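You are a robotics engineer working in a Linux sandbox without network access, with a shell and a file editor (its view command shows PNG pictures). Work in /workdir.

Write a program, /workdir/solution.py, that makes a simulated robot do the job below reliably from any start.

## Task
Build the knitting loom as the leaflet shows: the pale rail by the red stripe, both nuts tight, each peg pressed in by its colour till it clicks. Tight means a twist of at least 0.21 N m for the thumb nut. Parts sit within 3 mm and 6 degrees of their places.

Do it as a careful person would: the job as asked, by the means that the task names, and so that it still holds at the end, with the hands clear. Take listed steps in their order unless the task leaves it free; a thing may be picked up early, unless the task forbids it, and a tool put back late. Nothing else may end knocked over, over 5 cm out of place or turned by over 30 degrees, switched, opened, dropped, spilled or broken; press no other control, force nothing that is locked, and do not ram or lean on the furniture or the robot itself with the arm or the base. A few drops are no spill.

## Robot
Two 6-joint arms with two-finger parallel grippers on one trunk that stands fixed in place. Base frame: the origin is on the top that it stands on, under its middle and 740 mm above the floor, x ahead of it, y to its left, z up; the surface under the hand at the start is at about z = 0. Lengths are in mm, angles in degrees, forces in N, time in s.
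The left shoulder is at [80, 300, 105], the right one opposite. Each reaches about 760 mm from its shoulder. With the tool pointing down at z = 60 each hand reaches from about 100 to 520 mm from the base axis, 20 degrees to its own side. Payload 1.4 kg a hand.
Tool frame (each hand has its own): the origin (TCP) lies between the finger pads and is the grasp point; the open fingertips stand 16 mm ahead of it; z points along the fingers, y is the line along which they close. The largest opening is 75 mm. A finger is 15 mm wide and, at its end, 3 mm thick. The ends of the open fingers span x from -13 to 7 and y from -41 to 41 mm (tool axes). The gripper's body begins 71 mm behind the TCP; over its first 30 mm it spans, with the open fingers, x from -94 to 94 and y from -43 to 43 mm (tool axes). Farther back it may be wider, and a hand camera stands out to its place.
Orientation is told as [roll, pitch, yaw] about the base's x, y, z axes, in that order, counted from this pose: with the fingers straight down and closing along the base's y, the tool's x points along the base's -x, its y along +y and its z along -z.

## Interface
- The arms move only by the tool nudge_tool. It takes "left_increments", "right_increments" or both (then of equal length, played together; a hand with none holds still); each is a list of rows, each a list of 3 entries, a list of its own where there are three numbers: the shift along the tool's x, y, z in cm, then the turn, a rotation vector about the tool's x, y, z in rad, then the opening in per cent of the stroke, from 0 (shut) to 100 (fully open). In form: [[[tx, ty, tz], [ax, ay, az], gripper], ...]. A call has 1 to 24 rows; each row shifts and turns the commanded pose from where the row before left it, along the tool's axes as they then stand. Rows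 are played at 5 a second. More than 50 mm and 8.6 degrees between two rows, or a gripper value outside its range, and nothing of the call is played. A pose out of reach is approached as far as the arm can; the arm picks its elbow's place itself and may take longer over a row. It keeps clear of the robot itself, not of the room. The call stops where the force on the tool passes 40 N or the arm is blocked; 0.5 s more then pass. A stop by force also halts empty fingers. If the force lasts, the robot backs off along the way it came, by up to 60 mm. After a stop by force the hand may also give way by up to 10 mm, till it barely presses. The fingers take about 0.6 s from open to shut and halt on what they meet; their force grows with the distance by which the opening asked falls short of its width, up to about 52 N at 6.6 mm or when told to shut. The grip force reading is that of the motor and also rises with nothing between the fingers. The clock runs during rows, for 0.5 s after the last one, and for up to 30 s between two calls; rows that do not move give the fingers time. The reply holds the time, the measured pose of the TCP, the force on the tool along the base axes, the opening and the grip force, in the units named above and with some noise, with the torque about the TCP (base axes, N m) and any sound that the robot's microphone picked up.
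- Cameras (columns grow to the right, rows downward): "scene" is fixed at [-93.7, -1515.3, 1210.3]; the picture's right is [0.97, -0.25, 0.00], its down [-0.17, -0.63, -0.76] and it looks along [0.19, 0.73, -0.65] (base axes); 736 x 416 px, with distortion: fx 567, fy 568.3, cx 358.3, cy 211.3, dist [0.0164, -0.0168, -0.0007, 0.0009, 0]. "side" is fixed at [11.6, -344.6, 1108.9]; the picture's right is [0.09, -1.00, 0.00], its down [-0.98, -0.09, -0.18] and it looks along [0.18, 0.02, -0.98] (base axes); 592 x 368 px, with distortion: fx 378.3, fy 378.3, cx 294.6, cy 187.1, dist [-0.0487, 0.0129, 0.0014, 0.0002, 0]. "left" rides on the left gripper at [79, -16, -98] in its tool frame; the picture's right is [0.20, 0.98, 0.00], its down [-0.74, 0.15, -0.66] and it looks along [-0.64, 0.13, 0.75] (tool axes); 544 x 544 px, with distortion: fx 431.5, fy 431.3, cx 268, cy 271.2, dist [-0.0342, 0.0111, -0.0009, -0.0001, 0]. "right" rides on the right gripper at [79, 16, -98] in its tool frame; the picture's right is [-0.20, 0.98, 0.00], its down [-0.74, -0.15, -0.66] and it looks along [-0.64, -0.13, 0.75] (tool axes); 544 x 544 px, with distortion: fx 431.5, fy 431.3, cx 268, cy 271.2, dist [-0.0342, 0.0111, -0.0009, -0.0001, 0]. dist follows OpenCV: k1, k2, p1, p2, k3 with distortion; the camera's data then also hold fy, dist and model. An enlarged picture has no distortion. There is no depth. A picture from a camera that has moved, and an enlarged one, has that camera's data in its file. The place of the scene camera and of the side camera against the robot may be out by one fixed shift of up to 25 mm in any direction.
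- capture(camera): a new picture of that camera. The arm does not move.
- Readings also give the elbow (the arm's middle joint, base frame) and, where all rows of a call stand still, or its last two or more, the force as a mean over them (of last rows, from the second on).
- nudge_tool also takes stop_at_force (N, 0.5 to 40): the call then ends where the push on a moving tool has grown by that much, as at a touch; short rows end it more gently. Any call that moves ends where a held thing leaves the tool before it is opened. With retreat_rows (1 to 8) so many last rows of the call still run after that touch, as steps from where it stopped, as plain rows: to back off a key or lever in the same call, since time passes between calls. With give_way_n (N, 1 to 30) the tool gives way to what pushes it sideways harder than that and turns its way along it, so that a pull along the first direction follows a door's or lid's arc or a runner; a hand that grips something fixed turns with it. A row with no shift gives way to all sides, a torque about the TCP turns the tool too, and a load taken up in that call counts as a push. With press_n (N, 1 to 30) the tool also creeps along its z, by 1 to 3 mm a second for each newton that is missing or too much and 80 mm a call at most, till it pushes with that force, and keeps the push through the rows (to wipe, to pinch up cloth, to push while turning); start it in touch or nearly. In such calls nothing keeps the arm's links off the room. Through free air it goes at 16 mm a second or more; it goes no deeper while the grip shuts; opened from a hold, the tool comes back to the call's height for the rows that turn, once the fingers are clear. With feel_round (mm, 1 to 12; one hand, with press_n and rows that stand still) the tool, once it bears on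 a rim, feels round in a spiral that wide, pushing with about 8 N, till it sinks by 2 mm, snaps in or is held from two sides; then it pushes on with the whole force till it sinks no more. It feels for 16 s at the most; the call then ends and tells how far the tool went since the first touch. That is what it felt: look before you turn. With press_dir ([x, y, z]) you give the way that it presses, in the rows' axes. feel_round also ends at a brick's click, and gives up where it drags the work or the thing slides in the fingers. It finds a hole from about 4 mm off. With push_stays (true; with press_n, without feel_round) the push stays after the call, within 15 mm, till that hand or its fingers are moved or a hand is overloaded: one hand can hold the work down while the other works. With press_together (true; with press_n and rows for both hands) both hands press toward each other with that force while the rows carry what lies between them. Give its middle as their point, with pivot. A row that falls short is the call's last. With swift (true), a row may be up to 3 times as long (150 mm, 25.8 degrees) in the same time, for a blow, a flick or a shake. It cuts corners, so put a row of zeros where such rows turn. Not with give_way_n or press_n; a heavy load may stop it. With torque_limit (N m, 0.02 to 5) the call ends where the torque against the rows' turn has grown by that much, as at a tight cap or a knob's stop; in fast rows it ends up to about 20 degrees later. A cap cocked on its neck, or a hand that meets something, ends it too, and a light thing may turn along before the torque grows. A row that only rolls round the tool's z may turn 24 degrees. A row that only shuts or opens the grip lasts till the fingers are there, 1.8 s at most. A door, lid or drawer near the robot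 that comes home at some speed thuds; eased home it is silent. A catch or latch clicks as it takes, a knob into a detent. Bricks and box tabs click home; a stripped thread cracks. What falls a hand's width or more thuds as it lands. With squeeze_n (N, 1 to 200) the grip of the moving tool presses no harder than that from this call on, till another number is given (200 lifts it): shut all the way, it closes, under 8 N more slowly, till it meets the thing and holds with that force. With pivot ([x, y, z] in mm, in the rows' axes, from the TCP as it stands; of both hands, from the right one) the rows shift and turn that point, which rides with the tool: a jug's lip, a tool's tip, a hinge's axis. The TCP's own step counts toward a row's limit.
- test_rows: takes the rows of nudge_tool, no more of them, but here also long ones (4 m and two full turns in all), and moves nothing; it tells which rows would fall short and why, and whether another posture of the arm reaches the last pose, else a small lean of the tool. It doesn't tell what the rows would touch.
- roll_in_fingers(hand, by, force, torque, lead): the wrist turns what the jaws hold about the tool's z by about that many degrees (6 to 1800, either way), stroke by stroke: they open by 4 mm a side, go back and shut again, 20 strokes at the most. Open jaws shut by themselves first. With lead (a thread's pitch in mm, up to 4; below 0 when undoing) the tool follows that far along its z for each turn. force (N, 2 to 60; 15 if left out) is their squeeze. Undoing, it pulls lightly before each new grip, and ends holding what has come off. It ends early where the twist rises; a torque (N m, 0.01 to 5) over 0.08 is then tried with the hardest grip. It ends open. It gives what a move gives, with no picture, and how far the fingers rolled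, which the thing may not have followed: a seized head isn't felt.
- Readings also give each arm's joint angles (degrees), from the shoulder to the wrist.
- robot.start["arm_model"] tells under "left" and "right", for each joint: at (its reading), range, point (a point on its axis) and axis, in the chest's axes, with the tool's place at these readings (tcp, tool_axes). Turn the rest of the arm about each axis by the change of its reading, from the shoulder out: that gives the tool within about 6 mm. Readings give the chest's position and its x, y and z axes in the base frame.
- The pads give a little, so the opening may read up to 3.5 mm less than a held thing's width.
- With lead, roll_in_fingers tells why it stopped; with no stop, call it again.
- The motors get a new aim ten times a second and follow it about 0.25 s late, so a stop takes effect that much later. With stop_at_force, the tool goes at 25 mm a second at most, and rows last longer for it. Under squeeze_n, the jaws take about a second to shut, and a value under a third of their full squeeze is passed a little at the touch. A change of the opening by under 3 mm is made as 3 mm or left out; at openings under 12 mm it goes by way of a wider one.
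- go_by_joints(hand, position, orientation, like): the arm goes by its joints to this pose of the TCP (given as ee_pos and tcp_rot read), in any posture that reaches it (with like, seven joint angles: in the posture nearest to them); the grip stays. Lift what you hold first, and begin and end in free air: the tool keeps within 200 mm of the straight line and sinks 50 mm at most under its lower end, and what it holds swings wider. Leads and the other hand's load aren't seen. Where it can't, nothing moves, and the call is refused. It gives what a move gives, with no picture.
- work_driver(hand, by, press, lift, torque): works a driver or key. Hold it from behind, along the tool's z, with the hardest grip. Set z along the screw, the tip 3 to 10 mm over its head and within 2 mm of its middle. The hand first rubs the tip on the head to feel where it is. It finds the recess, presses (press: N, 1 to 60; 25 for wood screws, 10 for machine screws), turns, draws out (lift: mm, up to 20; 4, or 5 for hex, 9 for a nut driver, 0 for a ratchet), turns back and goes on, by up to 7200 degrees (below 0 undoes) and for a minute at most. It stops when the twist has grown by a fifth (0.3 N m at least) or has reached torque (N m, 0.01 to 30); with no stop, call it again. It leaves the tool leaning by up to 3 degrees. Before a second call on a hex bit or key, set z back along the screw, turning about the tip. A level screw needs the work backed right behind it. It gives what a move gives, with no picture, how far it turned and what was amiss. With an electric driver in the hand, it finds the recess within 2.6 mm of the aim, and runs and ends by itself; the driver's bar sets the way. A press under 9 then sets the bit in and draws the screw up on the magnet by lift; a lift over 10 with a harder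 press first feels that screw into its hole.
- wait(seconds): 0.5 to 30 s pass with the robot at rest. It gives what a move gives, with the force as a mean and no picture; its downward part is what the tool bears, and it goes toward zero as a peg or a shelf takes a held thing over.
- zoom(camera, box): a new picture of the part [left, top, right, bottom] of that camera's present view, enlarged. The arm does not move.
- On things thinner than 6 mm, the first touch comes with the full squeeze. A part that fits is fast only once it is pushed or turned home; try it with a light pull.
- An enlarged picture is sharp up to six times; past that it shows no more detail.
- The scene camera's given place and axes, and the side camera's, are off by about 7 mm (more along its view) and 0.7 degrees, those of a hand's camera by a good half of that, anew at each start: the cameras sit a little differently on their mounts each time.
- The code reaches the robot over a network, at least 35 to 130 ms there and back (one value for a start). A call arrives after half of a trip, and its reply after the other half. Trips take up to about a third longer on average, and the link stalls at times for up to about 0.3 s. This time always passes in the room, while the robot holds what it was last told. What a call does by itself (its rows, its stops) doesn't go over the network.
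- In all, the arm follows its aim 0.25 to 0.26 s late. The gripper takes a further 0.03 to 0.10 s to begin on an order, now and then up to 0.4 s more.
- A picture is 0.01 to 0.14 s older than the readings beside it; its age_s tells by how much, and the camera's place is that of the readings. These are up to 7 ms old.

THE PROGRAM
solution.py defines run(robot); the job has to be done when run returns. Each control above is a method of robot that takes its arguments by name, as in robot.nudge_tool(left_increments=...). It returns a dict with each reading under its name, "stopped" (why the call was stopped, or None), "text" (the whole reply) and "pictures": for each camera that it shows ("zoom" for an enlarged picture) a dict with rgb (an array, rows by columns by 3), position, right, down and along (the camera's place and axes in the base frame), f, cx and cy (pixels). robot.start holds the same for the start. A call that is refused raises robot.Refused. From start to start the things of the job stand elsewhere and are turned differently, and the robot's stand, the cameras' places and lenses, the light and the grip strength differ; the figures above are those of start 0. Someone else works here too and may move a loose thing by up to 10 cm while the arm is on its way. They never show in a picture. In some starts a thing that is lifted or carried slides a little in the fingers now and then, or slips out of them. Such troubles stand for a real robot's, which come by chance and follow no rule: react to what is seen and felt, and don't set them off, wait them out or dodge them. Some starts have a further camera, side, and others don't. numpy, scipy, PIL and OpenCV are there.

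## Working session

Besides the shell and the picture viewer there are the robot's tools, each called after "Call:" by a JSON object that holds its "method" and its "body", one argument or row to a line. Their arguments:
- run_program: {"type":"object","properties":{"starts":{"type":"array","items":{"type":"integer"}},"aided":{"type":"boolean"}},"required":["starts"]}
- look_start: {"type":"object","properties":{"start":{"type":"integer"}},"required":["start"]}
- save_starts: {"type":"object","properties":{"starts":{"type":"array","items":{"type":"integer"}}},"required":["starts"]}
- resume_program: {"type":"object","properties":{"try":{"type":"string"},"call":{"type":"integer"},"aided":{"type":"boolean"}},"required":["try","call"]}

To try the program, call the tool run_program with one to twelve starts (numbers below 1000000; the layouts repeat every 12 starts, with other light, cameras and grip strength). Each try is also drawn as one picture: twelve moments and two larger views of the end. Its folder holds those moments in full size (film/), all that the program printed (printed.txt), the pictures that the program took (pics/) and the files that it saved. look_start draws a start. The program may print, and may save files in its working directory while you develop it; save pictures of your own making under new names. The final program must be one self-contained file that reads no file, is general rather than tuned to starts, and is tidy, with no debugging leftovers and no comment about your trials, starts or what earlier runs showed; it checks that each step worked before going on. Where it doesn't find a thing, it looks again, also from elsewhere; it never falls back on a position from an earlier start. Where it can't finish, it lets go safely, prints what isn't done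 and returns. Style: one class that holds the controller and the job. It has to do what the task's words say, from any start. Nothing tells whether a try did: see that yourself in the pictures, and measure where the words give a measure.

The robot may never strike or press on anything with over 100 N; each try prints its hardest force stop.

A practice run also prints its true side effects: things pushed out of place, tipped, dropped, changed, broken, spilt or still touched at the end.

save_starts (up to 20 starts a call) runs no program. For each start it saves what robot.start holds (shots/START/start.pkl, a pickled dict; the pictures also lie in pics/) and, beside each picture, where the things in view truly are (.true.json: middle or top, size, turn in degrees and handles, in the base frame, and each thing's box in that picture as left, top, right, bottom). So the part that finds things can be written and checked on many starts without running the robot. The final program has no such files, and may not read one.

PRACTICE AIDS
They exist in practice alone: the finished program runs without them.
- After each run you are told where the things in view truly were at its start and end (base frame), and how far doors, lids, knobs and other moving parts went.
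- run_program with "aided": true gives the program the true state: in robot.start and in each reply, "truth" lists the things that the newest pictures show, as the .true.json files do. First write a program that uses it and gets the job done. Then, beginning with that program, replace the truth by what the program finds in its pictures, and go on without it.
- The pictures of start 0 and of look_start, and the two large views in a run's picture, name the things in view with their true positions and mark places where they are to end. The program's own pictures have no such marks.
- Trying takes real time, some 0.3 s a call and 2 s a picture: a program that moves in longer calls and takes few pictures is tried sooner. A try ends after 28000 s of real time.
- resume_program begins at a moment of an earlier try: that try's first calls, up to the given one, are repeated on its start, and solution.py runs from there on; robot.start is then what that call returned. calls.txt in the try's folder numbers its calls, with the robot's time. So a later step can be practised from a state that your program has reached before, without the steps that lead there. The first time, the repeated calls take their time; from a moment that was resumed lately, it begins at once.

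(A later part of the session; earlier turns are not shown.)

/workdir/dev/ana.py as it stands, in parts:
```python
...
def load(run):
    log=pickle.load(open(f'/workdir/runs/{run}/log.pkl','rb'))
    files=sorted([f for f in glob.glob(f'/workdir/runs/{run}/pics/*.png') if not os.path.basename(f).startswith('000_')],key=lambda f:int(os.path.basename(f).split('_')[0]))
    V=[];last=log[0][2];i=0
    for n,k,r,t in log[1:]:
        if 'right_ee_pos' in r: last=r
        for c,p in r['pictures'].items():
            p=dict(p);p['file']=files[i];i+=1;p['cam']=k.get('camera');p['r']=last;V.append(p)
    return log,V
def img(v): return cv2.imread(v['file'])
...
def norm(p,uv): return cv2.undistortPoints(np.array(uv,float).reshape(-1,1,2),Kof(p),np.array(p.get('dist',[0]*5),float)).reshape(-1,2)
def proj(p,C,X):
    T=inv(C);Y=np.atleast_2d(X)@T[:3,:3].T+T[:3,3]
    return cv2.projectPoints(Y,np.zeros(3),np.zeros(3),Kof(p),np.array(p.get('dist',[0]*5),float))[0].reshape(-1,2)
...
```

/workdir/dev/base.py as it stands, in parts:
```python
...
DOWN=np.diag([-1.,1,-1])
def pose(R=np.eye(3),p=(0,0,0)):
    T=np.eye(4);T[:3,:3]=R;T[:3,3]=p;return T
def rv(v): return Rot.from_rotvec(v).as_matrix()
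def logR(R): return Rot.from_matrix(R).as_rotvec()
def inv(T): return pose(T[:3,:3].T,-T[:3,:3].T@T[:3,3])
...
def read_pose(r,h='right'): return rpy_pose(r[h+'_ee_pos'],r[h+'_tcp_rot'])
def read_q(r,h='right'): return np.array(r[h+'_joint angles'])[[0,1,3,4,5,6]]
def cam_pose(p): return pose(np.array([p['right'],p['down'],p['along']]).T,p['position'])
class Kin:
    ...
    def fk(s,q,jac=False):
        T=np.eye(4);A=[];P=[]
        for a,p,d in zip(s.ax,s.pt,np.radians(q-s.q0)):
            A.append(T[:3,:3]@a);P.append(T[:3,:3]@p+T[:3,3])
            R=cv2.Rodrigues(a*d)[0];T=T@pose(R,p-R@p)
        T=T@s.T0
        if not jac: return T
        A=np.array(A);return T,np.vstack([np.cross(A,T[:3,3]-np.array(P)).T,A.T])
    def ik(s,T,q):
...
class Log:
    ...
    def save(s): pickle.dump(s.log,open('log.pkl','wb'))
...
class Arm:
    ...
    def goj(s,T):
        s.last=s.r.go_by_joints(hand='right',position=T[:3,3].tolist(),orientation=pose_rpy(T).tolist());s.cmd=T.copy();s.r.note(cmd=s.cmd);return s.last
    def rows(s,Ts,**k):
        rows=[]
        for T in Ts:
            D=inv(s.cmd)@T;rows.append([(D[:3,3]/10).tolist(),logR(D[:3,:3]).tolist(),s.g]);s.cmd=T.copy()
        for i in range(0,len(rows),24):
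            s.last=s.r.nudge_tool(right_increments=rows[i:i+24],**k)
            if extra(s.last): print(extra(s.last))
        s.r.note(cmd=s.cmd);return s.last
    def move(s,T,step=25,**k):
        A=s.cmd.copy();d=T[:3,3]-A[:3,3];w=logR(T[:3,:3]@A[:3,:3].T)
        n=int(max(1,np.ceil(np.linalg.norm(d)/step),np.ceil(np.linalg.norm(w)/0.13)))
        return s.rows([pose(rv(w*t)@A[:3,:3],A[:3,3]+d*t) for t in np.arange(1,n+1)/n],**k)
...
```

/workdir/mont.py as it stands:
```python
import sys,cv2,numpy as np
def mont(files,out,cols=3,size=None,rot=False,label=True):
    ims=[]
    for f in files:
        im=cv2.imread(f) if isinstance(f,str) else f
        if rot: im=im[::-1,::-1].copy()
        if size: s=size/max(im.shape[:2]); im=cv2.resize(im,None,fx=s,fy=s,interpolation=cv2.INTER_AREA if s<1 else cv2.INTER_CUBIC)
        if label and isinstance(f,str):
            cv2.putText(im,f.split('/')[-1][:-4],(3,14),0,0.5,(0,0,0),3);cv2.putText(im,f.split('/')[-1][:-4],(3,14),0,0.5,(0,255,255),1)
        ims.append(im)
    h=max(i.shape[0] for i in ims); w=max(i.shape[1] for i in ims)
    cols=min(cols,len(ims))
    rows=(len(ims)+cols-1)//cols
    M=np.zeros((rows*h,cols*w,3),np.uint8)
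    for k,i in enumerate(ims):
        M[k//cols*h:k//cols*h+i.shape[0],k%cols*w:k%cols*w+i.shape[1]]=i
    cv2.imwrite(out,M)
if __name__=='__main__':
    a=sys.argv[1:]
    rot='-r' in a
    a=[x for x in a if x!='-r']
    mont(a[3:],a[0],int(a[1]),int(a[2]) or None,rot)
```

View /workdir/v/a.png

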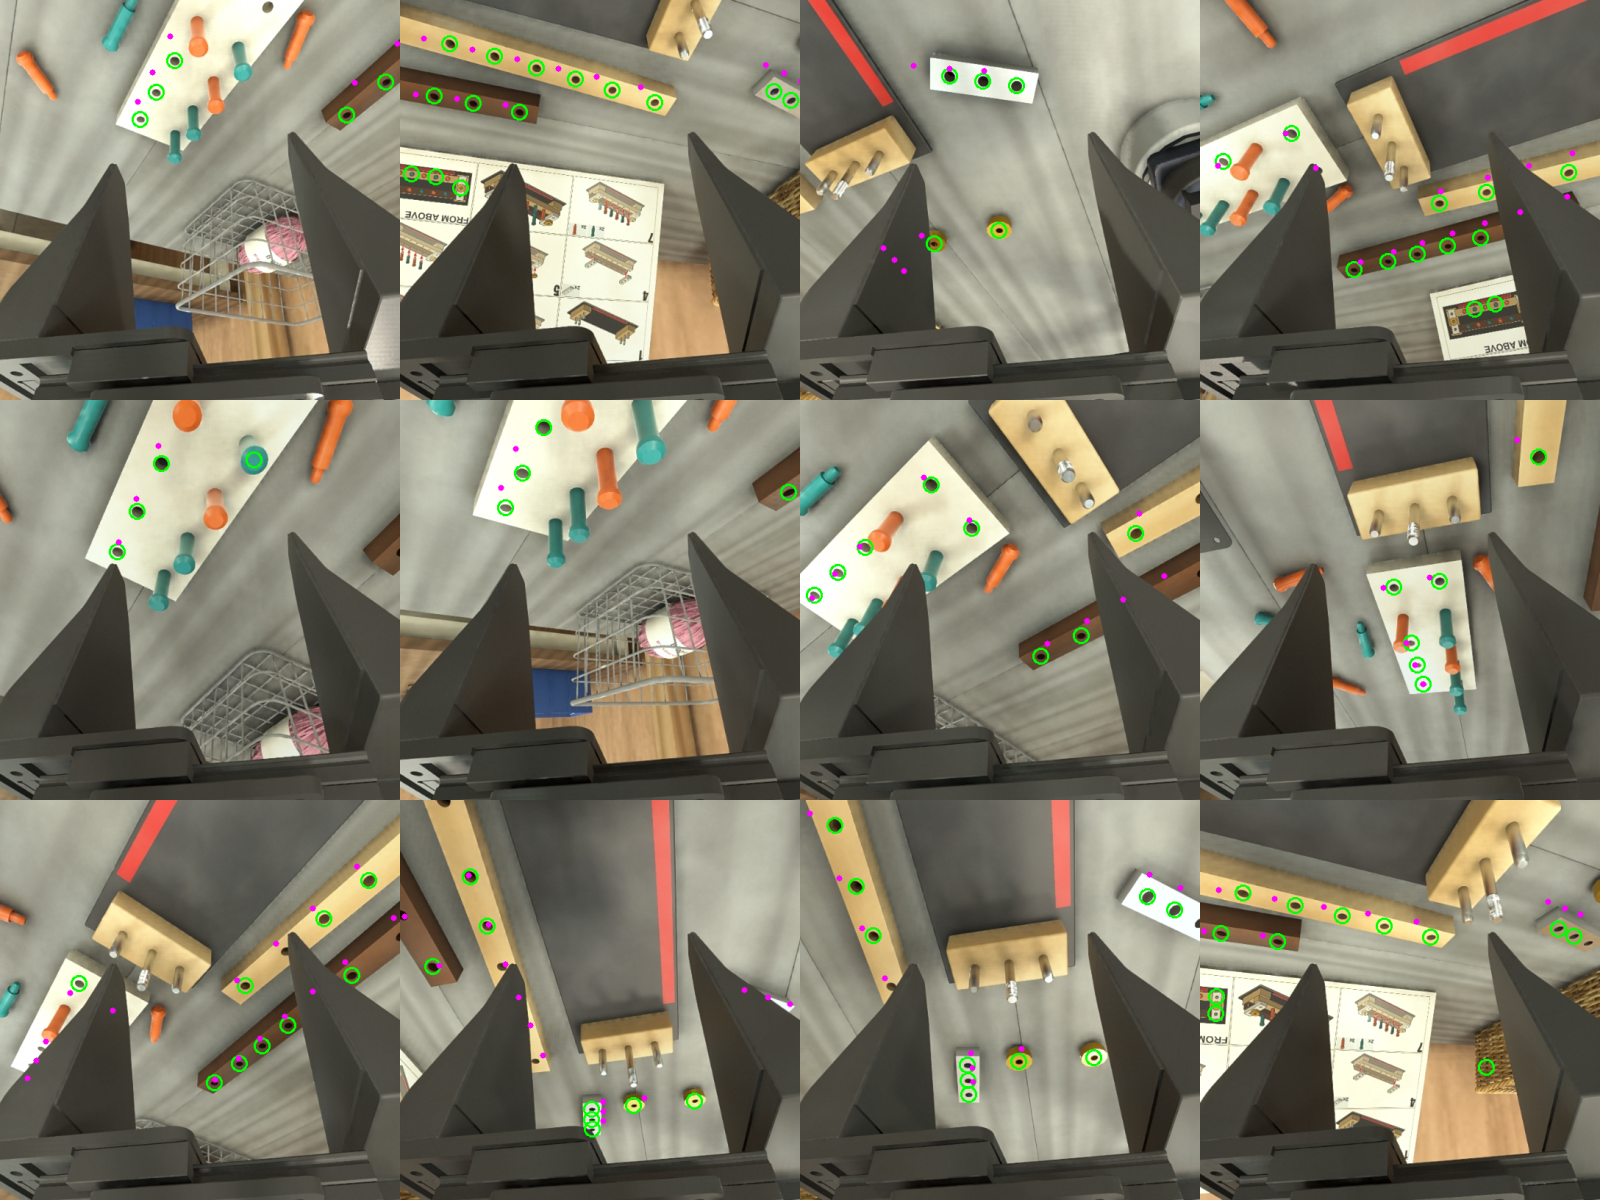

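```bash
cd /workdir/dev; cat > ba2.py <<'E'
from ana import *
from scipy.optimize import least_squares
from scipy.sparse import lil_matrix
def se(x): return pose(rv(x[3:]),x[:3])
def stripe(im):
    f=im.astype(np.float32)+1;return ((f[...,2]>2.0*f[...,1])&(f[...,0]>0.75*f[...,1])&(f[...,2]>120)).astype(np.uint8)
names=['sw0','sw1','sl','sz','bx0','bx1','by','bz','hl','hw','hz','e','p','bp']
D0=np.array([-54,-42,100,4,110,150,50,30,105,45,20,130,40,28.])
O0=np.array([[280,-250,-90],[380,-236,-94],[441,-377,-89],[349,47,79],[141,-136,-32],[265.5,-550,90],[285,22,0]],float)
def world(D,O):
    d=dict(zip(names,D));T=[pose(rv([0,0,np.radians(o[2])]),[o[0],o[1],0]) for o in O]
    ap=lambda T,X:np.array(X,float)@T[:3,:3].T+T[:3,3]
    rl=[[s,0,22] for s in (-d['e'],-2*d['p'],-d['p'],0,d['p'],2*d['p'],d['e'])];bl=[[s*d['bp'],0,14] for s in(-1,0,1)]
    L=np.vstack([ap(T[1],rl),ap(T[2],rl),ap(T[3],bl),ap(T[4],bl),ap(T[6],[[0,0,15]]),ap(T[5],[[84,22.5,d['hz']],[84,-22.5,d['hz']],[0,22.5,d['hz']],[-42,22.5,d['hz']],[-84,22.5,d['hz']]])])
    E=[];K=[]
    def rect(T,x0,x1,y0,y1,z,kind):
        c=ap(T,[[x0,y0,z],[x1,y0,z],[x1,y1,z],[x0,y1,z]])
        for i in range(4):E.append([c[i],c[(i+1)%4]]);K.append(kind)
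    rect(T[0],-d['sl'],d['sl'],d['sw0'],d['sw1'],d['sz'],0)
    rect(T[0],d['bx0'],d['bx1'],-d['by'],d['by'],d['bz'],1);rect(T[0],-d['bx1'],-d['bx0'],-d['by'],d['by'],d['bz'],1)
    rect(T[0],d['bx0'],d['bx1'],-d['by'],d['by'],d['sz'],2);rect(T[0],-d['bx1'],-d['bx0'],-d['by'],d['by'],d['sz'],2)
    for i in(1,2):rect(T[i],-150,150,-13,13,22,1);rect(T[i],-150,150,-13,13,0,2)
    for i in(3,4):rect(T[i],-44,44,-13,13,14,1)
    rect(T[5],-d['hl'],d['hl'],-d['hw'],d['hw'],d['hz'],0)
    return L,np.array(E),np.array(K)
def grip_mask():
    m=np.zeros((544,544),np.uint8)
    cv2.fillPoly(m,[np.array([[0,390],[150,210],[180,230],[195,435],[280,435],[290,480],[440,470],[385,220],[390,165],[544,280],[544,544],[0,544]])],1);return m
GM=grip_mask()
def edges(v,C,E,K,rng):
    im=cv2.GaussianBlur(img(v).astype(np.float32),(0,0),0.7);obs=[]
    for i,((A,B),k) in enumerate(zip(E,K)):
        n=np.cross(B-A,[0,0,1]);face=n@(C[:3,3]-A)/np.linalg.norm(n)/np.linalg.norm(C[:3,3]-A)
        if (k==1 and face>-0.03) or (k==2 and face<0.15):continue
        N=int(np.linalg.norm(B-A)/8)+2;X=A+(B-A)*np.linspace(0.15 if N<8 else 0.05,0.85 if N<8 else .95,N)[:,None]
        Y=(X-C[:3,3])@C[:3,:3];ok=(Y[:,2]>50)&(np.abs(Y[:,:2]).max(1)<0.7*Y[:,2])
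        if not ok.any():continue
        X=X[ok];u=proj(v,C,X);t=proj(v,C,X+(B-A)*1e-3)-u;t/=np.linalg.norm(t,axis=1)[:,None];nn=t[:,::-1]*[1,-1]
        ok=(u.min(1)>6)&(u.max(1)<537);u=u[ok];nn=nn[ok];ok=GM[u[:,1].astype(int),u[:,0].astype(int)]==0;u=u[ok];nn=nn[ok]
        if len(u)==0:continue
        s=np.arange(-rng,rng+.01,.25);S=(u[:,None]+s[None,:,None]*nn[:,None]).astype(np.float32)
        pr=cv2.remap(im,S[...,0],S[...,1],cv2.INTER_CUBIC,borderMode=cv2.BORDER_REPLICATE);g=np.linalg.norm(np.gradient(pr,axis=1),axis=2)*4
        j=g.argmax(1);w=np.maximum(g-0.6*g.max(1,keepdims=True),0)*(np.abs(s[None]-s[j][:,None])<2)+1e-9;o=(w*s).sum(1)/w.sum(1)
        ok=(g.max(1)>12)&(np.abs(o)<rng-1)
        if ok.any():
            for x in norm(v,(u+nn*o[:,None])[ok]):obs.append([i,*x])
    return np.array(obs).reshape(-1,3)
def res(v,C,L,E):
    r=[]
    if len(v['m']):
        Y=(L[v['m'][:,0].astype(int)]-C[:3,3])@C[:3,:3];r.append(((Y[:,:2]/Y[:,2:]-v['m'][:,1:])*431*2).ravel())
    if len(v['e']):
        Y=(E[v['e'][:,0].astype(int)]-C[:3,3])@C[:3,:3];l=np.cross(Y[:,0],Y[:,1]);r.append(((l[:,:2]*v['e'][:,1:]).sum(1)+l[:,2])/np.linalg.norm(l[:,:2],axis=1)*431)
    return np.concatenate(r) if r else np.zeros(0)
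def match(v,C,L,tol):
    if len(v['h'])==0: return np.zeros((0,3))
    Y=(L-C[:3,3])@C[:3,:3];u=Y[:,:2]/np.maximum(Y[:,2:],1);h=norm(v,v['h'][:,:2]);d=np.linalg.norm(u[:,None]-h[None],axis=2)*431
    return np.array([[d[:,j].argmin(),*h[j]] for j in range(len(h)) if d[:,j].min()<tol]).reshape(-1,3)
if __name__=='__main__':
  for run in sys.argv[1:]:
    st,V,_=pickle.load(open(run+'.pk','rb'));k=Kin(st);L,E,K=world(D0,O0);V=[v for v in V if len(v['h'])>=2]
    M=inv(read_pose(st))@cam_pose(st['pictures']['right']);M[:3,:3]=Rot.from_matrix(M[:3,:3]).as_matrix()
    rng=np.random.default_rng(0)
    for v in V:
        v['q']=k.ik(cam_pose(v)@inv(M),read_q(v['r']))[0];T,J=k.fk(v['q'],True);C=T@M
        dq=rng.normal(size=(20000,6))*[1.5,.7,.7,1.5,1.2,1.2]+[0,0,0,2,0,0];tw=np.radians(dq)@J.T
        X=L[None]-tw[:,None,:3]-np.cross(tw[:,None,3:],L[None]-T[:3,3]);Y=(X-C[:3,3])@C[:3,:3];u=Y[...,:2]/np.maximum(Y[...,2:],1);h=norm(v,v['h'][:,:2])
        sc=sum(np.exp(-(np.linalg.norm(u-x,axis=2).min(1)*431/5)**2) for x in h)-0.02*((dq-[0,0,0,2,0,0])**2).sum(1)
        v['dq']=dq[sc.argmax()];v['m']=match(v,k.fk(v['q']+v['dq'])@M,L,7);v['e']=[]
    V=[v for v in V if len(v['m'])>=2]
    x=np.r_[np.zeros(6+len(D0)+O0.size),np.concatenate([v['dq'] for v in V])];n0=6+len(D0)+O0.size
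    def un(x): return M@se(x[:6]*[1,1,1,.01,.01,.01]),D0+x[6:6+len(D0)],O0+x[6+len(D0):n0].reshape(-1,3),x[n0:].reshape(-1,6)
    def fun(x,parts=False):
        Mx,D,O,dq=un(x);L,E,K=world(D,O)
        r=[np.r_[x[:6]/[3,3,3,.7,.7,.7]*.3,x[6:6+len(D0)]*.1,x[6+len(D0):n0]*2]]+[np.r_[res(v,k.fk(v['q']+d)@Mx,L,E),d*.15] for v,d in zip(V,dq)]
        return r if parts else np.concatenate(r)
    for it,rg in enumerate([0,10,7,4,3]):
        Mx,D,O,dq=un(x);L,E,K=world(D,O)
        if rg:
            for v,d in zip(V,dq):C=k.fk(v['q']+d)@Mx;v['e']=edges(v,C,E,K,rg);v['m']=match(v,C,L,5)
        r=fun(x,True);S=lil_matrix((sum(map(len,r)),len(x)));S[:,:n0]=1;o=len(r[0])
        for i,ri in enumerate(r[1:]):S[o:o+len(ri),n0+6*i:n0+6*i+6]=1;o+=len(ri)
        from scipy.optimize._numdiff import approx_derivative
        for j in range(6):
            f=fun(x);J=approx_derivative(fun,x,method='2-point',sparsity=S,abs_step=1e-5).toarray();w=1/(1+(f/(max(rg,3)/4))**2);w[:n0]=1
            H=J.T@(J*w[:,None]);x=x-np.linalg.solve(H,J.T@(w*f))
        print(it,len(f),np.median(np.abs(f)))
    Mx,D,O,dq=un(x);print(dict(zip(names,D.round(2).tolist())));print(O.ravel(),x[:6]);sd=np.sqrt(np.diag(np.linalg.inv(H[n0:,n0:]))).reshape(-1,6)*.5
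    for v,d,s in zip(V,dq,sd): v['dq']=d;v['sd']=s;print(v['file'][-13:-10],v['q'].round(0),d,s.max().round(2),len(v['m']),len(v['e']))
    pickle.dump((st,V,Mx,D,O),open(run+'.fit','wb'))
E
time python3 ba2.py 006_start2 006_start14
```

```text
0 905 0.06608083537861381
1 6006 0.12651553814012806
2 5898 0.11953880940757527
3 5919 0.10542737976118585
4 5873 0.10510297657521997
{'sw0': -56.13, 'sw1': -43.93, 'sl': 100.04, 'sz': 7.96, 'bx0': 110.34, 'bx1': 149.91, 'by': 47.73, 'bz': 33.06, 'hl': 105.11, 'hw': 45.1, 'hz': 18.03, 'e': 130.1, 'p': 40.04, 'bp': 27.97}
[ 279.97 -250.08  -89.95  379.64 -235.52  -93.54  441.53 -377.41  -89.21  349.17   46.9    79.48  140.84 -135.99  -31.68  265.2  -550.18   90.02  285.02   22.25    0.  ] [-3.66 10.5  -5.91  0.92  0.02 -2.54]
006 [-75.  -7.  86.  83.  90.  -0.] [ 2.84 -0.82  3.6   0.72  0.78  1.07] 0.9 3 38
008 [-50.  -7.  86.  83.  90.  -0.] [ 2.33 -0.07  2.65  0.46  0.67  0.57] 0.3 5 78
011 [-25.  -7.  86.  83.  90.   0.] [1.83 0.82 1.55 0.53 0.77 0.15] 0.14 10 139
013 [-0. -7. 86. 83. 90.  1.] [ 0.93  1.34  1.02  0.46  0.86 -0.82] 0.16 13 172
015 [25. -7. 86. 83. 90.  0.] [ 0.06  1.42  1.03  0.4   0.95 -1.78] 0.2 11 125
018 [50. -7. 86. 83. 90.  0.] [-0.78  1.03  1.65  0.31  1.04 -2.74] 0.27 7 59
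020 [75. -7. 85. 83. 90.  0.] [-1.6   0.49  2.4   0.49  0.97 -3.53] 0.95 4 18
022 [ 75. -14. 105.  86.  90.   0.] [-2.24  0.81  1.84  0.59  1.42 -4.29] 0.2 4 89
025 [ 45. -14. 105.  86.  90.  -0.] [-1.26  1.39  1.04  0.31  1.18 -3.31] 0.08 11 159
027 [ 15. -14. 105.  86.  90.  -1.] [ 0.09  1.69  0.62  0.34  0.92 -1.74] 0.1 9 210
029 [-15. -14. 105.  86.  90.  -1.] [ 1.93  1.31  0.93  0.44  0.68 -0.12] 0.09 10 203
032 [-45. -14. 105.  86.  90.  -1.] [3.16 0.52 1.67 0.73 0.45 1.07] 0.17 4 100
034 [-75. -14. 105.  86.  90.  -1.] [ 3.44 -0.56  2.78  1.11  0.35  1.51] 1.08 2 31
037 [-50.  24.  70.  86.  90.   1.] [1.81 0.84 1.16 1.06 0.21 0.09] 0.36 3 59
039 [-44.  19.  76.  85.  90. -53.] [ 1.56  1.53  0.3   1.9  -0.03 -0.06] 0.12 8 87
042 [-56.  19.  77.  84.  90.  53.] [2.83 0.42 1.95 0.75 1.08 0.67] 0.46 3 46
045 [-50. -11. 111.  51.  89.   0.] [2.42 1.4  1.3  0.66 1.16 0.83] 0.17 4 48
049 [-66.  26.  70.  87.  66. -11.] [ 2.55 -0.35  3.13 -0.48  0.01  0.91] 0.3 5 70
051 [-35.  26.  71.  86. 114.  11.] [ 1.32  1.44 -0.3   1.73  0.07 -0.79] 0.42 3 49
054 [-30.   5.  94.  81.  90.   1.] [1.73 1.26 0.6  0.92 0.46 0.08] 0.09 8 133
057 [-38.   1.  98.  81.  90.  51.] [2.88 0.95 1.08 0.62 1.11 0.7 ] 0.19 4 110
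059 [-22.   1.  98.  81.  90. -52.] [ 1.2   2.06 -0.32  1.61  0.15 -0.45] 0.1 10 177
062 [-25.  -6. 102.  83.  90.  69.] [2.84 1.43 0.59 0.61 1.36 0.72] 0.1 6 157
064 [-12. -10. 106.  84.  90.  78.] [2.19 1.77 0.33 0.48 1.67 0.36] 0.1 5 175
066 [-12. -10. 115.  75.  90.  78.] [2.27 2.13 0.04 0.55 1.63 0.44] 0.13 7 143
069 [ -7.  -4. 100.  83.  90.  38.] [ 1.51  1.5   0.35  0.42  1.12 -0.18] 0.07 9 188
071 [-0. -1. 98. 83. 90.  0.] [ 0.76  1.73  0.09  0.7   0.7  -0.94] 0.1 9 150
074 [  7.  -3. 100.  83.  90. -38.] [ 0.25  2.35 -0.45  1.12  0.54 -1.4 ] 0.1 10 166
076 [ 11.  -9. 105.  84.  90. -78.] [-0.01  2.87 -0.66  1.35  0.65 -1.63] 0.1 7 151
078 [ 11. -10. 115.  76.  90. -78.] [ 0.21  3.3  -0.98  1.45  0.66 -1.65] 0.11 3 125
081 [ 25.  -6. 103.  83.  90. -70.] [-0.6   2.66 -0.62  1.42  0.83 -2.33] 0.07 9 135
083 [ 38.   1.  98.  81.  90. -53.] [-0.94  2.45 -0.65  1.66  0.97 -2.67] 0.1 9 120
086 [30.  5. 94. 81. 90. -1.] [-0.13  2.02 -0.38  1.08  0.99 -2.27] 0.15 6 101
088 [22.  1. 98. 81. 90. 51.] [ 0.75  1.9  -0.1   0.67  1.67 -1.39] 0.06 11 208
091 [ 30. -27. 121.  56.  90.   0.] [-0.52  2.48  0.93 -0.44  0.6  -2.55] 0.09 9 111
093 [ 11.   8.  94.  84.  66. -15.] [ 1.04  2.03 -0.67  0.98  1.01 -0.7 ] 0.16 5 85
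096 [ 48.   8.  94.  85. 114.  14.] [-1.34  1.46  0.13  0.11  1.49 -3.59] 0.1 12 151
098 [-0. 23. 71. 86. 90.  0.] [ 0.86  2.08 -1.19  1.67  0.82 -1.  ] 0.24 11 109
101 [  7.  16.  81.  84.  90. -72.] [ 0.27  3.22 -2.45  3.01  0.69 -1.38] 0.23 12 129
103 [-8. 15. 82. 83. 90. 72.] [ 1.78  2.1  -0.94  1.57  1.65 -0.37] 0.07 9 103
106 [-8. 15. 97. 68. 90. 72.] [ 1.6   2.37 -1.26  1.56  1.63 -0.32] 0.06 8 108
108 [-0. 23. 87. 70. 90.  0.] [ 0.79  2.42 -1.66  1.84  0.75 -0.99] 0.12 7 94
111 [50. 41. 54. 85. 90.  1.] [-0.29  1.77 -0.41  1.2   1.57 -2.26] 0.87 4 17
113 [55. 36. 73. 72. 90.  0.] [-0.86  2.3  -1.01  1.82  1.53 -2.54] 0.26 4 16
0 929 0.0670909714933848
1 6135 0.1251958213123529
2 6064 0.12007158669441355
3 6074 0.10580597611207648
4 6087 0.10391887875402941
{'sw0': -56.06, 'sw1': -43.92, 'sl': 100.03, 'sz': 8.04, 'bx0': 110.37, 'bx1': 149.87, 'by': 47.66, 'bz': 33.08, 'hl': 105.06, 'hw': 45.08, 'hz': 18.09, 'e': 130.11, 'p': 40.04, 'bp': 27.99}
[ 279.97 -250.07  -89.94  379.66 -235.54  -93.53  441.55 -377.43  -89.21  349.17   46.93   79.44  140.79 -135.98  -31.72  265.21 -550.2    90.02  285.03   22.26    0.  ] [-5.84  5.35 -5.98  0.67  0.17 -2.63]
006 [-75.  -7.  86.  83.  90.  -0.] [ 2.46 -0.69  3.2   0.93  0.53  0.59] 0.9 3 39
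008 [-50.  -7.  86.  83.  90.  -0.] [ 2.44 -0.2   2.7   0.38  0.79  0.62] 0.27 6 78
011 [-25.  -7.  86.  83.  90.   1.] [ 1.85  0.69  1.63  0.41  0.74 -0.09] 0.13 10 144
013 [ 0. -7. 86. 83. 90.  1.] [ 0.9   1.3   0.95  0.48  0.83 -1.07] 0.16 13 178
015 [25. -7. 86. 83. 90.  0.] [ 0.04  1.45  0.95  0.46  1.05 -1.97] 0.19 10 140
018 [50. -7. 85. 83. 90.  1.] [-0.85  0.92  1.75  0.32  1.24 -2.89] 0.28 7 61
020 [75. -7. 86. 83. 90.  1.] [-1.64  0.33  2.63  0.46  0.98 -3.88] 0.93 4 17
022 [ 75. -14. 105.  86.  90.   0.] [-2.27  0.76  1.82  0.71  1.46 -4.5 ] 0.2 4 91
025 [ 45. -14. 105.  86.  90.  -1.] [-1.12  1.32  1.05  0.36  1.36 -3.35] 0.08 11 160
027 [ 15. -14. 105.  86.  90.  -1.] [ 0.3   1.59  0.73  0.29  1.08 -1.91] 0.09 10 218
029 [-15. -14. 105.  86.  90.  -0.] [ 1.97  1.21  0.93  0.36  0.81 -0.25] 0.1 10 203
032 [-45. -14. 105.  86.  90.  -1.] [3.05 0.36 1.75 0.6  0.44 0.9 ] 0.16 5 99
034 [-75. -14. 105.  86.  90.  -1.] [ 3.67 -0.59  2.55  1.22  0.38  1.41] 1.06 2 32
037 [-50.  23.  71.  86.  90.   0.] [1.87 0.51 1.48 0.85 0.25 0.01] 0.32 3 57
039 [-44.  19.  77.  84.  90. -53.] [ 1.54  1.44  0.3   1.85 -0.17 -0.23] 0.11 8 87
042 [-56.  19.  77.  85.  90.  54.] [2.73 0.12 2.26 0.38 0.96 0.42] 0.38 3 48
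045 [-50. -11. 111.  51.  90.   1.] [2.46 1.09 1.55 0.45 1.13 0.65] 0.16 4 52
049 [-66.  26.  70.  88.  66. -11.] [ 2.59 -0.51  3.22 -0.62 -0.01  0.81] 0.25 6 72
051 [-34.  26.  70.  86. 114.  11.] [ 1.27  1.1   0.1   1.35  0.09 -0.99] 0.43 3 49
054 [-30.   5.  93.  82.  90.   0.] [ 1.89  1.05  0.8   0.71  0.52 -0.01] 0.09 8 132
056 [-38.   1.  98.  82.  90.  52.] [3.01 0.89 1.11 0.53 1.17 0.7 ] 0.19 4 109
059 [-22.   1.  98.  81.  90. -51.] [ 1.23  1.99 -0.28  1.57  0.12 -0.56] 0.1 10 177
061 [-25.  -6. 102.  84.  90.  69.] [3.01 1.43 0.52 0.51 1.51 0.73] 0.1 5 158
064 [-12. -10. 106.  84.  90.  78.] [2.36 1.81 0.24 0.48 1.79 0.38] 0.1 7 183
066 [-12. -11. 115.  75.  90.  78.] [2.46 2.   0.09 0.46 1.82 0.46] 0.13 6 154
069 [ -7.  -4. 100.  83.  90.  38.] [ 1.6   1.4   0.3   0.38  1.26 -0.25] 0.07 11 191
071 [-1. -1. 98. 83. 90.  0.] [ 0.75  1.56  0.16  0.58  0.81 -1.08] 0.09 11 161
074 [  7.  -3. 100.  83.  90. -37.] [ 0.23  2.2  -0.33  1.01  0.54 -1.58] 0.1 10 180
076 [ 11. -10. 106.  84.  90. -78.] [-0.12  2.82 -0.56  1.34  0.72 -1.93] 0.09 8 155
078 [ 11. -10. 115.  76.  90. -78.] [-0.02  3.19 -0.83  1.34  0.75 -1.94] 0.08 7 127
081 [ 25.  -6. 102.  83.  90. -70.] [-0.69  2.62 -0.57  1.41  0.88 -2.6 ] 0.07 11 127
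083 [ 38.   1.  98.  81.  90. -53.] [-0.99  2.36 -0.54  1.63  1.04 -2.89] 0.09 10 111
086 [30.  5. 93. 81. 90. -1.] [-0.06  1.87 -0.28  0.91  1.21 -2.26] 0.14 8 107
088 [22.  1. 98. 81. 90. 52.] [ 0.72  1.85 -0.03  0.59  1.89 -1.42] 0.06 11 209
091 [ 30. -27. 121.  56.  90.   1.] [-0.68  2.3   1.02 -0.48  0.72 -2.62] 0.12 7 117
093 [ 11.   8.  93.  84.  66. -14.] [ 1.05  1.86 -0.5   0.84  1.13 -0.77] 0.14 7 91
096 [ 48.   8.  93.  85. 114.  14.] [-1.31  1.33  0.33  0.07  1.63 -3.68] 0.1 12 159
098 [-0. 24. 70. 86. 90.  0.] [ 1.01  1.98 -1.1   1.54  0.93 -1.09] 0.23 11 108
101 [  7.  16.  81.  84.  90. -72.] [ 0.22  2.98 -2.07  2.7   0.73 -1.61] 0.23 12 130
103 [-8. 15. 81. 83. 90. 72.] [ 1.85  2.08 -0.93  1.46  1.84 -0.41] 0.07 10 148
106 [-8. 16. 97. 68. 90. 72.] [ 1.82  2.21 -1.15  1.42  1.82 -0.36] 0.06 9 126
108 [-1. 23. 87. 70. 90.  0.] [ 0.7   2.18 -1.5   1.77  0.83 -1.18] 0.12 7 102
111 [50. 41. 54. 84. 90.  0.] [-0.29  1.76 -0.5   1.37  1.6  -2.31] 0.82 4 15
113 [55. 36. 73. 72. 90.  1.] [-0.87  2.19 -0.86  1.79  1.46 -2.7 ] 0.25 4 16
real	1m6.487s
user	1m12.793s
sys	0m0.576s
```

```bash
cd /workdir/dev; cat > ba3.py <<'E'
from ba2 import *
for run in sys.argv[1:]:
    st,V,Mx,D,O=pickle.load(open(run+'.fit','rb'));k=Kin(st)
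    M=inv(read_pose(st))@cam_pose(st['pictures']['right']);M[:3,:3]=Rot.from_matrix(M[:3,:3]).as_matrix()
    print(M)
    for v in V:
        if v['sd'].max()>0.5: continue
        T=k.fk(v['q']);C=k.fk(v['q']+v['dq'])@Mx;U=C@inv(M);Rz=rv([0,0,-np.radians(v['q'][0])])
        w=np.degrees(logR(U[:3,:3]@T[:3,:3].T))
        print(v['file'][-13:-10],v['q'].round(0),'cam',(C-T@M)[:3,3].round(1),'tcp',(U-T)[:3,3].round(1),'rot(arm frame)',Rz@w)
E
python3 ba3.py 006_start2
```

```text
[[ -0.2   -0.74  -0.65  78.37]
 [  0.98  -0.15  -0.13  17.86]
 [  0.    -0.66   0.75 -97.4 ]
 [  0.     0.     0.     1.  ]]
008 [-50.  -7.  86.  83.  90.  -0.] cam [-2.1  5.2  5.3] tcp [-2.9  9.7 -0.9] rot(arm frame) [-1.65  3.73  2.43]
011 [-25.  -7.  86.  83.  90.   0.] cam [-1.1  0.2  6.3] tcp [-3.8  3.4  0.5] rot(arm frame) [-1.85  3.58  2.28]
013 [-0. -7. 86. 83. 90.  1.] cam [ 1.6 -4.7  6.5] tcp [-2.2 -3.3  0.8] rot(arm frame) [-2.19  3.52  2.3 ]
015 [25. -7. 86. 83. 90.  0.] cam [ 5.6 -7.3  6.2] tcp [ 1.8 -7.9  0.6] rot(arm frame) [-2.52  3.56  2.32]
018 [50. -7. 86. 83. 90.  0.] cam [10.2 -8.3  5.2] tcp [  7.1 -10.9  -0.6] rot(arm frame) [-2.86  3.74  2.36]
022 [ 75. -14. 105.  86.  90.   0.] cam [17.7 -4.5  7.3] tcp [15.8 -9.9  2.4] rot(arm frame) [-2.32  3.99  3.09]
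025 [ 45. -14. 105.  86.  90.  -0.] cam [13.2 -7.2  8. ] tcp [  9.1 -10.1   3.7] rot(arm frame) [-2.1   3.49  3.09]
027 [ 15. -14. 105.  86.  90.  -1.] cam [ 7.9 -6.9  8.6] tcp [ 3.  -7.2  4.4] rot(arm frame) [-1.82  3.38  2.89]
029 [-15. -14. 105.  86.  90.  -1.] cam [ 3.1 -3.1  8.6] tcp [-1.  -0.2  4.3] rot(arm frame) [-1.6   3.36  3.1 ]
032 [-45. -14. 105.  86.  90.  -1.] cam [1.2 2.  8.4] tcp [-0.8  7.2  3.7] rot(arm frame) [-1.38  3.6   3.15]
037 [-50.  24.  70.  86.  90.   1.] cam [3.1 1.9 7.6] tcp [0.9 7.4 2.9] rot(arm frame) [-1.06  3.77  2.83]
039 [-44.  19.  76.  85.  90. -53.] cam [10.3  0.3  6.6] tcp [4.8 6.9 2.2] rot(arm frame) [-1.02  3.49  2.77]
042 [-56.  19.  77.  84.  90.  53.] cam [ 1.6 13.1  1.9] tcp [-0.1 15.5  1. ] rot(arm frame) [-1.08  4.19  3.28]
045 [-50. -11. 111.  51.  89.   0.] cam [-1.5  7.2  3.1] tcp [-2.1 10.7 -4.4] rot(arm frame) [-1.96  4.05  1.75]
049 [-66.  26.  70.  87.  66. -11.] cam [3.9 3.4 3.2] tcp [ 3.1 10.3 -0.8] rot(arm frame) [-0.97  2.7   3.03]
051 [-35.  26.  71.  86. 114.  11.] cam [ 4.2  2.8 11.2] tcp [3.1 6.4 6.7] rot(arm frame) [-0.71  4.41  2.75]
054 [-30.   5.  94.  81.  90.   1.] cam [ 2.7 -0.9  8.5] tcp [-1.1  2.9  4.3] rot(arm frame) [-1.3   3.5   2.78]
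057 [-38.   1.  98.  81.  90.  51.] cam [-2.2  7.9  3.4] tcp [-4.   9.3  2.7] rot(arm frame) [-1.14  3.72  3.29]
059 [-22.   1.  98.  81.  90. -52.] cam [10.8 -1.1  8.8] tcp [3.7 2.6 4.5] rot(arm frame) [-1.21  3.13  2.79]
062 [-25.  -6. 102.  83.  90.  69.] cam [-3.4  7.1  1.8] tcp [-5.4  6.8  2.5] rot(arm frame) [-1.07  3.64  3.22]
064 [-12. -10. 106.  84.  90.  78.] cam [-3.9  3.4  0.6] tcp [-6.1  1.7  2.3] rot(arm frame) [-1.2   3.52  2.94]
066 [-12. -10. 115.  75.  90.  78.] cam [-3.9  3.7  0.7] tcp [-6.3  2.1  2.5] rot(arm frame) [-1.15  3.65  2.96]
069 [ -7.  -4. 100.  83.  90.  38.] cam [-0.5 -2.3  5.4] tcp [-3.1 -1.9  4. ] rot(arm frame) [-1.35  3.33  2.81]
071 [-0. -1. 98. 83. 90.  0.] cam [ 5.9 -5.2  8.7] tcp [ 1.2 -4.   4.9] rot(arm frame) [-1.5   3.22  2.83]
074 [  7.  -3. 100.  83.  90. -38.] cam [12.3 -2.5  9.6] tcp [ 5.3 -2.7  4.9] rot(arm frame) [-1.57  3.08  2.79]
076 [ 11.  -9. 105.  84.  90. -78.] cam [14.   3.3  7.2] tcp [5.8 0.6 3.9] rot(arm frame) [-1.43  2.91  2.78]
078 [ 11. -10. 115.  76.  90. -78.] cam [14.4  4.1  7.2] tcp [5.6 1.4 4. ] rot(arm frame) [-1.4   3.1   3.03]
081 [ 25.  -6. 103.  83.  90. -70.] cam [14.   2.7  8.3] tcp [ 6.7 -1.7  4.3] rot(arm frame) [-1.66  2.93  2.88]
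083 [ 38.   1.  98.  81.  90. -53.] cam [14.7  1.   9.6] tcp [ 8.3 -4.4  4.7] rot(arm frame) [-1.87  3.24  2.9 ]
086 [30.  5. 94. 81. 90. -1.] cam [10.9 -5.9  8.9] tcp [ 5.9 -7.2  4.8] rot(arm frame) [-1.76  3.41  3.28]
088 [22.  1. 98. 81. 90. 51.] cam [ 0.7 -5.9  3.3] tcp [-0.8 -7.4  3.2] rot(arm frame) [-1.6   3.56  3.27]
091 [ 30. -27. 121.  56.  90.   0.] cam [ 5.8 -9.8  3.5] tcp [ 2.8 -9.8 -3. ] rot(arm frame) [-2.97  3.69  2.03]
093 [ 11.   8.  94.  84.  66. -15.] cam [10.8 -4.8  5.8] tcp [ 5.  -5.2  2.1] rot(arm frame) [-1.76  2.04  3.12]
096 [ 48.   8.  94.  85. 114.  14.] cam [12.3 -5.  10.9] tcp [ 9.8 -6.8  8.1] rot(arm frame) [-1.57  4.46  2.81]
098 [-0. 23. 71. 86. 90.  0.] cam [ 6.2 -3.4  8.9] tcp [ 1.5 -2.2  5. ] rot(arm frame) [-1.65  3.27  2.98]
101 [  7.  16.  81.  84.  90. -72.] cam [14.4  3.1  8.2] tcp [5.5 1.1 4.4] rot(arm frame) [-1.51  3.24  2.84]
103 [-8. 15. 82. 83. 90. 72.] cam [-3.7  4.1  1.6] tcp [-5.6  2.6  3. ] rot(arm frame) [-1.25  3.73  3.26]
106 [-8. 15. 97. 68. 90. 72.] cam [-3.4  3.2  1.4] tcp [-5.6  1.7  2.7] rot(arm frame) [-1.22  3.69  3.03]
108 [-0. 23. 87. 70. 90.  0.] cam [ 6.6 -3.7  8.9] tcp [ 1.7 -2.5  5. ] rot(arm frame) [-1.57  3.32  2.9 ]
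113 [55. 36. 73. 72. 90.  0.] cam [15.2 -6.   5.8] tcp [ 12.  -10.9   1.5] rot(arm frame) [-2.19  3.85  2.87]
```

```bash
cd /workdir/dev; cat > ba4.py <<'E'
from ba2 import *
def frames(k,q):
    T=np.eye(4);F=[]
    for a,p,d in zip(k.ax,k.pt,np.radians(q-k.q0)):
        F.append(T@pose(p=p));R=cv2.Rodrigues(a*d)[0];T=T@pose(R,p-R@p)
    return F+[T@k.T0]
def regress(k,v):
    q=v['q'];F=frames(k,q);T,J=k.fk(q,True);P=T[:3,3];A={};J=J*np.pi/180
    for i,f in enumerate(F):
        for j in range(3):
            a=f[:3,j];A[f't{i}{"xyz"[j]}']=np.r_[a,0,0,0]*3;A[f'r{i}{"xyz"[j]}']=np.r_[np.cross(a,P-f[:3,3]),a]*np.pi/180
    coms=[(1,1.2,(F[1][:3,3]+F[2][:3,3])/2),(2,1.0,(F[2][:3,3]+F[3][:3,3])/2),(3,.45,(F[3][:3,3]+F[4][:3,3])/2),(4,.4,F[5][:3,3]),(5,.6,(T@[-44,0,-90,1])[:3])]
    for j in range(6):
        A[f'o{j}']=J[:,j];A[f's{j}']=J[:,j]*(q[j]-[0,0,95,80,90,0][j])/57
        A[f'c{j}']=J[:,j]*(np.cos(np.radians(q[j]-[0,0,95,80,90,0][j]))-1)
        tau=sum(np.cross(c-F[j][:3,3],[0,0,-9.8*m])@J[3:,j]*57.3e-3 for l,m,c in coms if l>=j)
        A[f'g{j}']=J[:,j]*tau*(.3 if j<3 else 1);A[f'b{j}']=J[:,j]*v['dir'][j];A[f'p{j}']=J[:,j]*np.tanh(tau/0.1)
    return A
def prep(run):
    st,V,Mx,D,O=pickle.load(open(run+'.fit','rb'));k=Kin(st);L,E,K=world(D,O)
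    M=inv(read_pose(st))@cam_pose(st['pictures']['right']);M[:3,:3]=Rot.from_matrix(M[:3,:3]).as_matrix()
    _,VA=load(run);d=np.zeros(6);qp=read_q(st);dirs={}
    for v in VA: q=read_q(v['r']);d=np.clip(d+(q-qp)/0.3,-1,1);qp=q;dirs[v['file']]=d
    for v in V:
        v['dir']=dirs[v['file']];T=k.fk(v['q']);U=k.fk(v['q']+v['dq'])@Mx@inv(M)
        v['y']=np.r_[(U-T)[:3,3],logR(U[:3,:3]@T[:3,:3].T)]
        f=lambda x:res(v,pose(rv(x[3:])@U[:3,:3],U[:3,3]+x[:3])@M,L,E)
        r0=f(np.zeros(6));J=np.array([(f(e*1e-5)-r0)/1e-5 for e in np.eye(6)]).T/np.sqrt(1+(r0/.75)**2)[:,None]
        Cv=np.linalg.inv(J.T@J/0.4**2+np.eye(6)*1e-6)+np.diag([.25**2]*3+[.001**2]*3);v['W']=np.linalg.cholesky(np.linalg.inv(Cv)).T;v['A']=regress(k,v)
    return V
def fit(V,keys,show=False):
    A=np.vstack([v['W']@np.array([v['A'][n] for n in keys]).T for v in V]);y=np.concatenate([v['W']@v['y'] for v in V])
    x=np.linalg.solve(A.T@A+np.eye(len(keys))*.1,A.T@y)
    if show:
        print(dict(zip(keys,x.round(2).tolist())))
        R=np.array([(v['y']-np.array([v['A'][n] for n in keys]).T@x)*[1,1,1,57,57,57] for v in V if v['sd'].max()<.2]);print('rms',R.std(0),'max',np.abs(R).max(0))
    return np.sqrt(np.mean((A@x-y)**2))
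if __name__=='__main__':
  for run in sys.argv[1:]:
    V=prep(run);keys=[f'o{j}' for j in range(5)]+[a+'6'+b for a in 'tr' for b in 'xyz'];print(fit(V,keys,True))
    for i in range(10):
        s=sorted((fit(V,keys+[n]),n) for n in V[0]['A'] if n not in keys);keys.append(s[0][1]);print([(round(float(a),2),b) for a,b in s[:4]])
        if i in(2,5,9):fit(V,keys,True)
E
python3 ba4.py 006_start2 006_start14
```

```text
{'o0': 1.14, 'o1': 2.3, 'o2': -2.52, 'o3': 3.27, 'o4': 1.15, 't6x': 0.03, 't6y': -1.81, 't6z': -0.46, 'r6x': 0.4, 'r6y': 0.51, 'r6z': -1.86}
rms [2.2  4.17 2.15 0.35 0.23 0.18] max [11.34 10.42  5.62  0.84  0.67  0.29]
12.674324435378884
[(4.68, 't0x'), (9.87, 's0'), (12.11, 't1x'), (12.26, 's1')]
[(3.45, 't0y'), (4.05, 'r0y'), (4.36, 'g3'), (4.37, 't0z')]
[(2.59, 'r0y'), (3.03, 'g3'), (3.08, 't0z'), (3.08, 't1z')]
{'o0': 0.49, 'o1': 0.75, 'o2': 0.71, 'o3': 2.65, 'o4': 1.27, 't6x': -0.41, 't6y': -1.69, 't6z': -1.74, 'r6x': 0.29, 'r6y': 0.06, 'r6z': -2.51, 't0x': 4.6, 't0y': 1.15, 'r0y': -0.75}
rms [0.86 0.64 0.35 0.14 0.13 0.18] max [2.06 1.41 1.11 0.38 0.36 0.29]
[(1.99, 'g3'), (2.07, 't0z'), (2.07, 't1z'), (2.29, 'p3')]
[(1.79, 'b0'), (1.86, 'g4'), (1.86, 's4'), (1.87, 'p4')]
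[(1.61, 't0z'), (1.61, 't1z'), (1.61, 'g4'), (1.61, 's4')]
{'o0': 0.57, 'o1': 0.85, 'o2': -0.46, 'o3': 3.63, 'o4': 1.27, 't6x': -0.61, 't6y': -1.71, 't6z': -2.05, 'r6x': 0.29, 'r6y': 0.01, 'r6z': -2.46, 't0x': 4.53, 't0y': 1.11, 'r0y': -0.74, 'g3': 0.5, 'b0': -0.12, 't0z': -1.87}
rms [0.31 0.38 0.34 0.1  0.1  0.1 ] max [0.79 1.04 0.86 0.26 0.22 0.2 ]
[(1.53, 'g4'), (1.53, 's4'), (1.54, 'p4'), (1.55, 'b3')]
[(1.46, 'b3'), (1.48, 'p4'), (1.48, 'b2'), (1.49, 'c1')]
[(1.41, 'p4'), (1.43, 't4y'), (1.43, 't1y'), (1.43, 't3y')]
[(1.38, 'r4z'), (1.38, 't4y'), (1.38, 't1y'), (1.38, 't3y')]
{'o0': 0.6, 'o1': 0.9, 'o2': -0.85, 'o3': 3.99, 'o4': 1.26, 't6x': -0.61, 't6y': -1.64, 't6z': -1.33, 'r6x': 0.3, 'r6y': -0.01, 'r6z': -2.14, 't0x': 4.54, 't0y': 1.09, 'r0y': -0.78, 'g3': 0.63, 'b0': -0.12, 't0z': -1.68, 'g4': 10.74, 'b3': -0.06, 'p4': -2.31, 'r4z': 0.29}
rms [0.21 0.36 0.32 0.07 0.09 0.1 ] max [0.48 0.91 0.86 0.17 0.22 0.2 ]
{'o0': 1.15, 'o1': 2.27, 'o2': -2.45, 'o3': 3.19, 'o4': 1.28, 't6x': 1.44, 't6y': -2.21, 't6z': 0.43, 'r6x': 0.34, 'r6y': 0.27, 'r6z': -2.1}
rms [1.74 4.28 2.08 0.37 0.23 0.16] max [ 8.83 10.78  5.38  0.91  0.67  0.28]
12.987032913293497
[(4.52, 't0x'), (10.02, 's0'), (12.46, 't1x'), (12.56, 'r4y')]
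[(3.56, 't0y'), (3.75, 'r0y'), (4.2, 'g3'), (4.22, 't0z')]
[(2.54, 'r0y'), (3.16, 'g3'), (3.23, 't0z'), (3.23, 't1z')]
{'o0': 0.56, 'o1': 0.68, 'o2': 0.81, 'o3': 2.63, 'o4': 1.38, 't6x': 0.97, 't6y': -2.09, 't6z': -0.75, 'r6x': 0.25, 'r6y': -0.19, 'r6z': -2.69, 't0x': 4.75, 't0y': 1.02, 'r0y': -0.81}
rms [0.83 0.6  0.37 0.13 0.13 0.16] max [1.98 1.21 1.1  0.28 0.36 0.27]
[(1.95, 'g3'), (2.04, 't0z'), (2.04, 't1z'), (2.27, 'p3')]
[(1.68, 'b0'), (1.83, 's4'), (1.83, 'g4'), (1.84, 'p4')]
[(1.49, 't0z'), (1.49, 't1z'), (1.51, 's4'), (1.51, 'g4')]
{'o0': 0.64, 'o1': 0.77, 'o2': -0.3, 'o3': 3.56, 'o4': 1.38, 't6x': 0.75, 't6y': -2.12, 't6z': -1.08, 'r6x': 0.25, 'r6y': -0.24, 'r6z': -2.64, 't0x': 4.68, 't0y': 0.98, 'r0y': -0.8, 'g3': 0.5, 'b0': -0.13, 't0z': -1.83}
rms [0.34 0.35 0.38 0.1  0.1  0.07] max [0.77 0.7  0.89 0.31 0.23 0.16]
[(1.41, 's1'), (1.42, 's4'), (1.42, 'g4'), (1.42, 'g1')]
[(1.34, 's4'), (1.34, 'g4'), (1.34, 'p4'), (1.36, 'b2')]
[(1.26, 'b2'), (1.28, 'b1'), (1.28, 'p4'), (1.31, 't1y')]
[(1.2, 'p4'), (1.24, 't2y'), (1.24, 't3y'), (1.24, 't1y')]
{'o0': 0.63, 'o1': 0.66, 'o2': -0.15, 'o3': 3.47, 'o4': 1.4, 't6x': 0.72, 't6y': -2.11, 't6z': -0.35, 'r6x': 0.23, 'r6y': -0.24, 'r6z': -2.66, 't0x': 4.78, 't0y': 0.99, 'r0y': -0.83, 'g3': 0.74, 'b0': -0.13, 't0z': -1.01, 's1': 0.27, 's4': -8.34, 'b2': 0.05, 'p4': -3.26}
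rms [0.3  0.31 0.35 0.06 0.07 0.07] max [0.7  0.72 0.7  0.15 0.13 0.16]
```

```bash
cd /workdir; cat > dev/e3.py <<'E'
def run(robot):
    robot=Log(robot)
    try: main(robot)
    finally: robot.save()
def polar(az,r,z,tilt=0,roll=0,side=0):
    Rz=rv([0,0,np.radians(az)])
    return pose(Rz@rv([0,-np.radians(tilt),0])@rv([np.radians(side),0,0])@rv([0,0,np.radians(roll)])@DOWN,np.array([60,-300,0])+Rz@[r,0,z])
def main(robot):
    a=Arm(robot);k=a.k
    a.goj(polar(0,260,160,5))
    q=read_q(a.last)
    def err(T,q):
        P=read_pose(a.last);return k.ik(P,q)[0]-q,(P-T)[:3,3]
    for T in [polar(10,220,130,5),polar(-25,280,130,5),polar(30,250,130,0,80)]:
        a.move(T);q=k.ik(T,q)[0]
        ex=np.array([1,-1,-2,2.5,2,2.]);c=-np.sign(ex)*[.3,.3,.3,.4,.5,.5]
        print('reapproach')
        for i in range(6):
            a.rows([k.fk(q+c+ex*s) for s in (1,1,.66,.33,0,0)]);e,p=err(T,q);print(e,p);c-=e*(1 if i<2 else .5)
        print('down')
        for i in range(1,4):
            T2=pose(p=[0,0,-1.5*i])@T;q2=k.ik(T2,q)[0];a.rows([k.fk(q2+c)]*2);print(*err(T2,q2))
    for j in (3,4,0,2):
        out=[]
        for i in range(14):
            c[j]-=np.sign(ex[j])*0.05;a.rows([k.fk(q2+c)]*2);out.append(err(T2,q2)[1])
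        out=np.array(out);print(j,np.linalg.norm(out-out[0],axis=1))
E
cat dev/base.py dev/e3.py > solution.py
```

```text
(no output)
```

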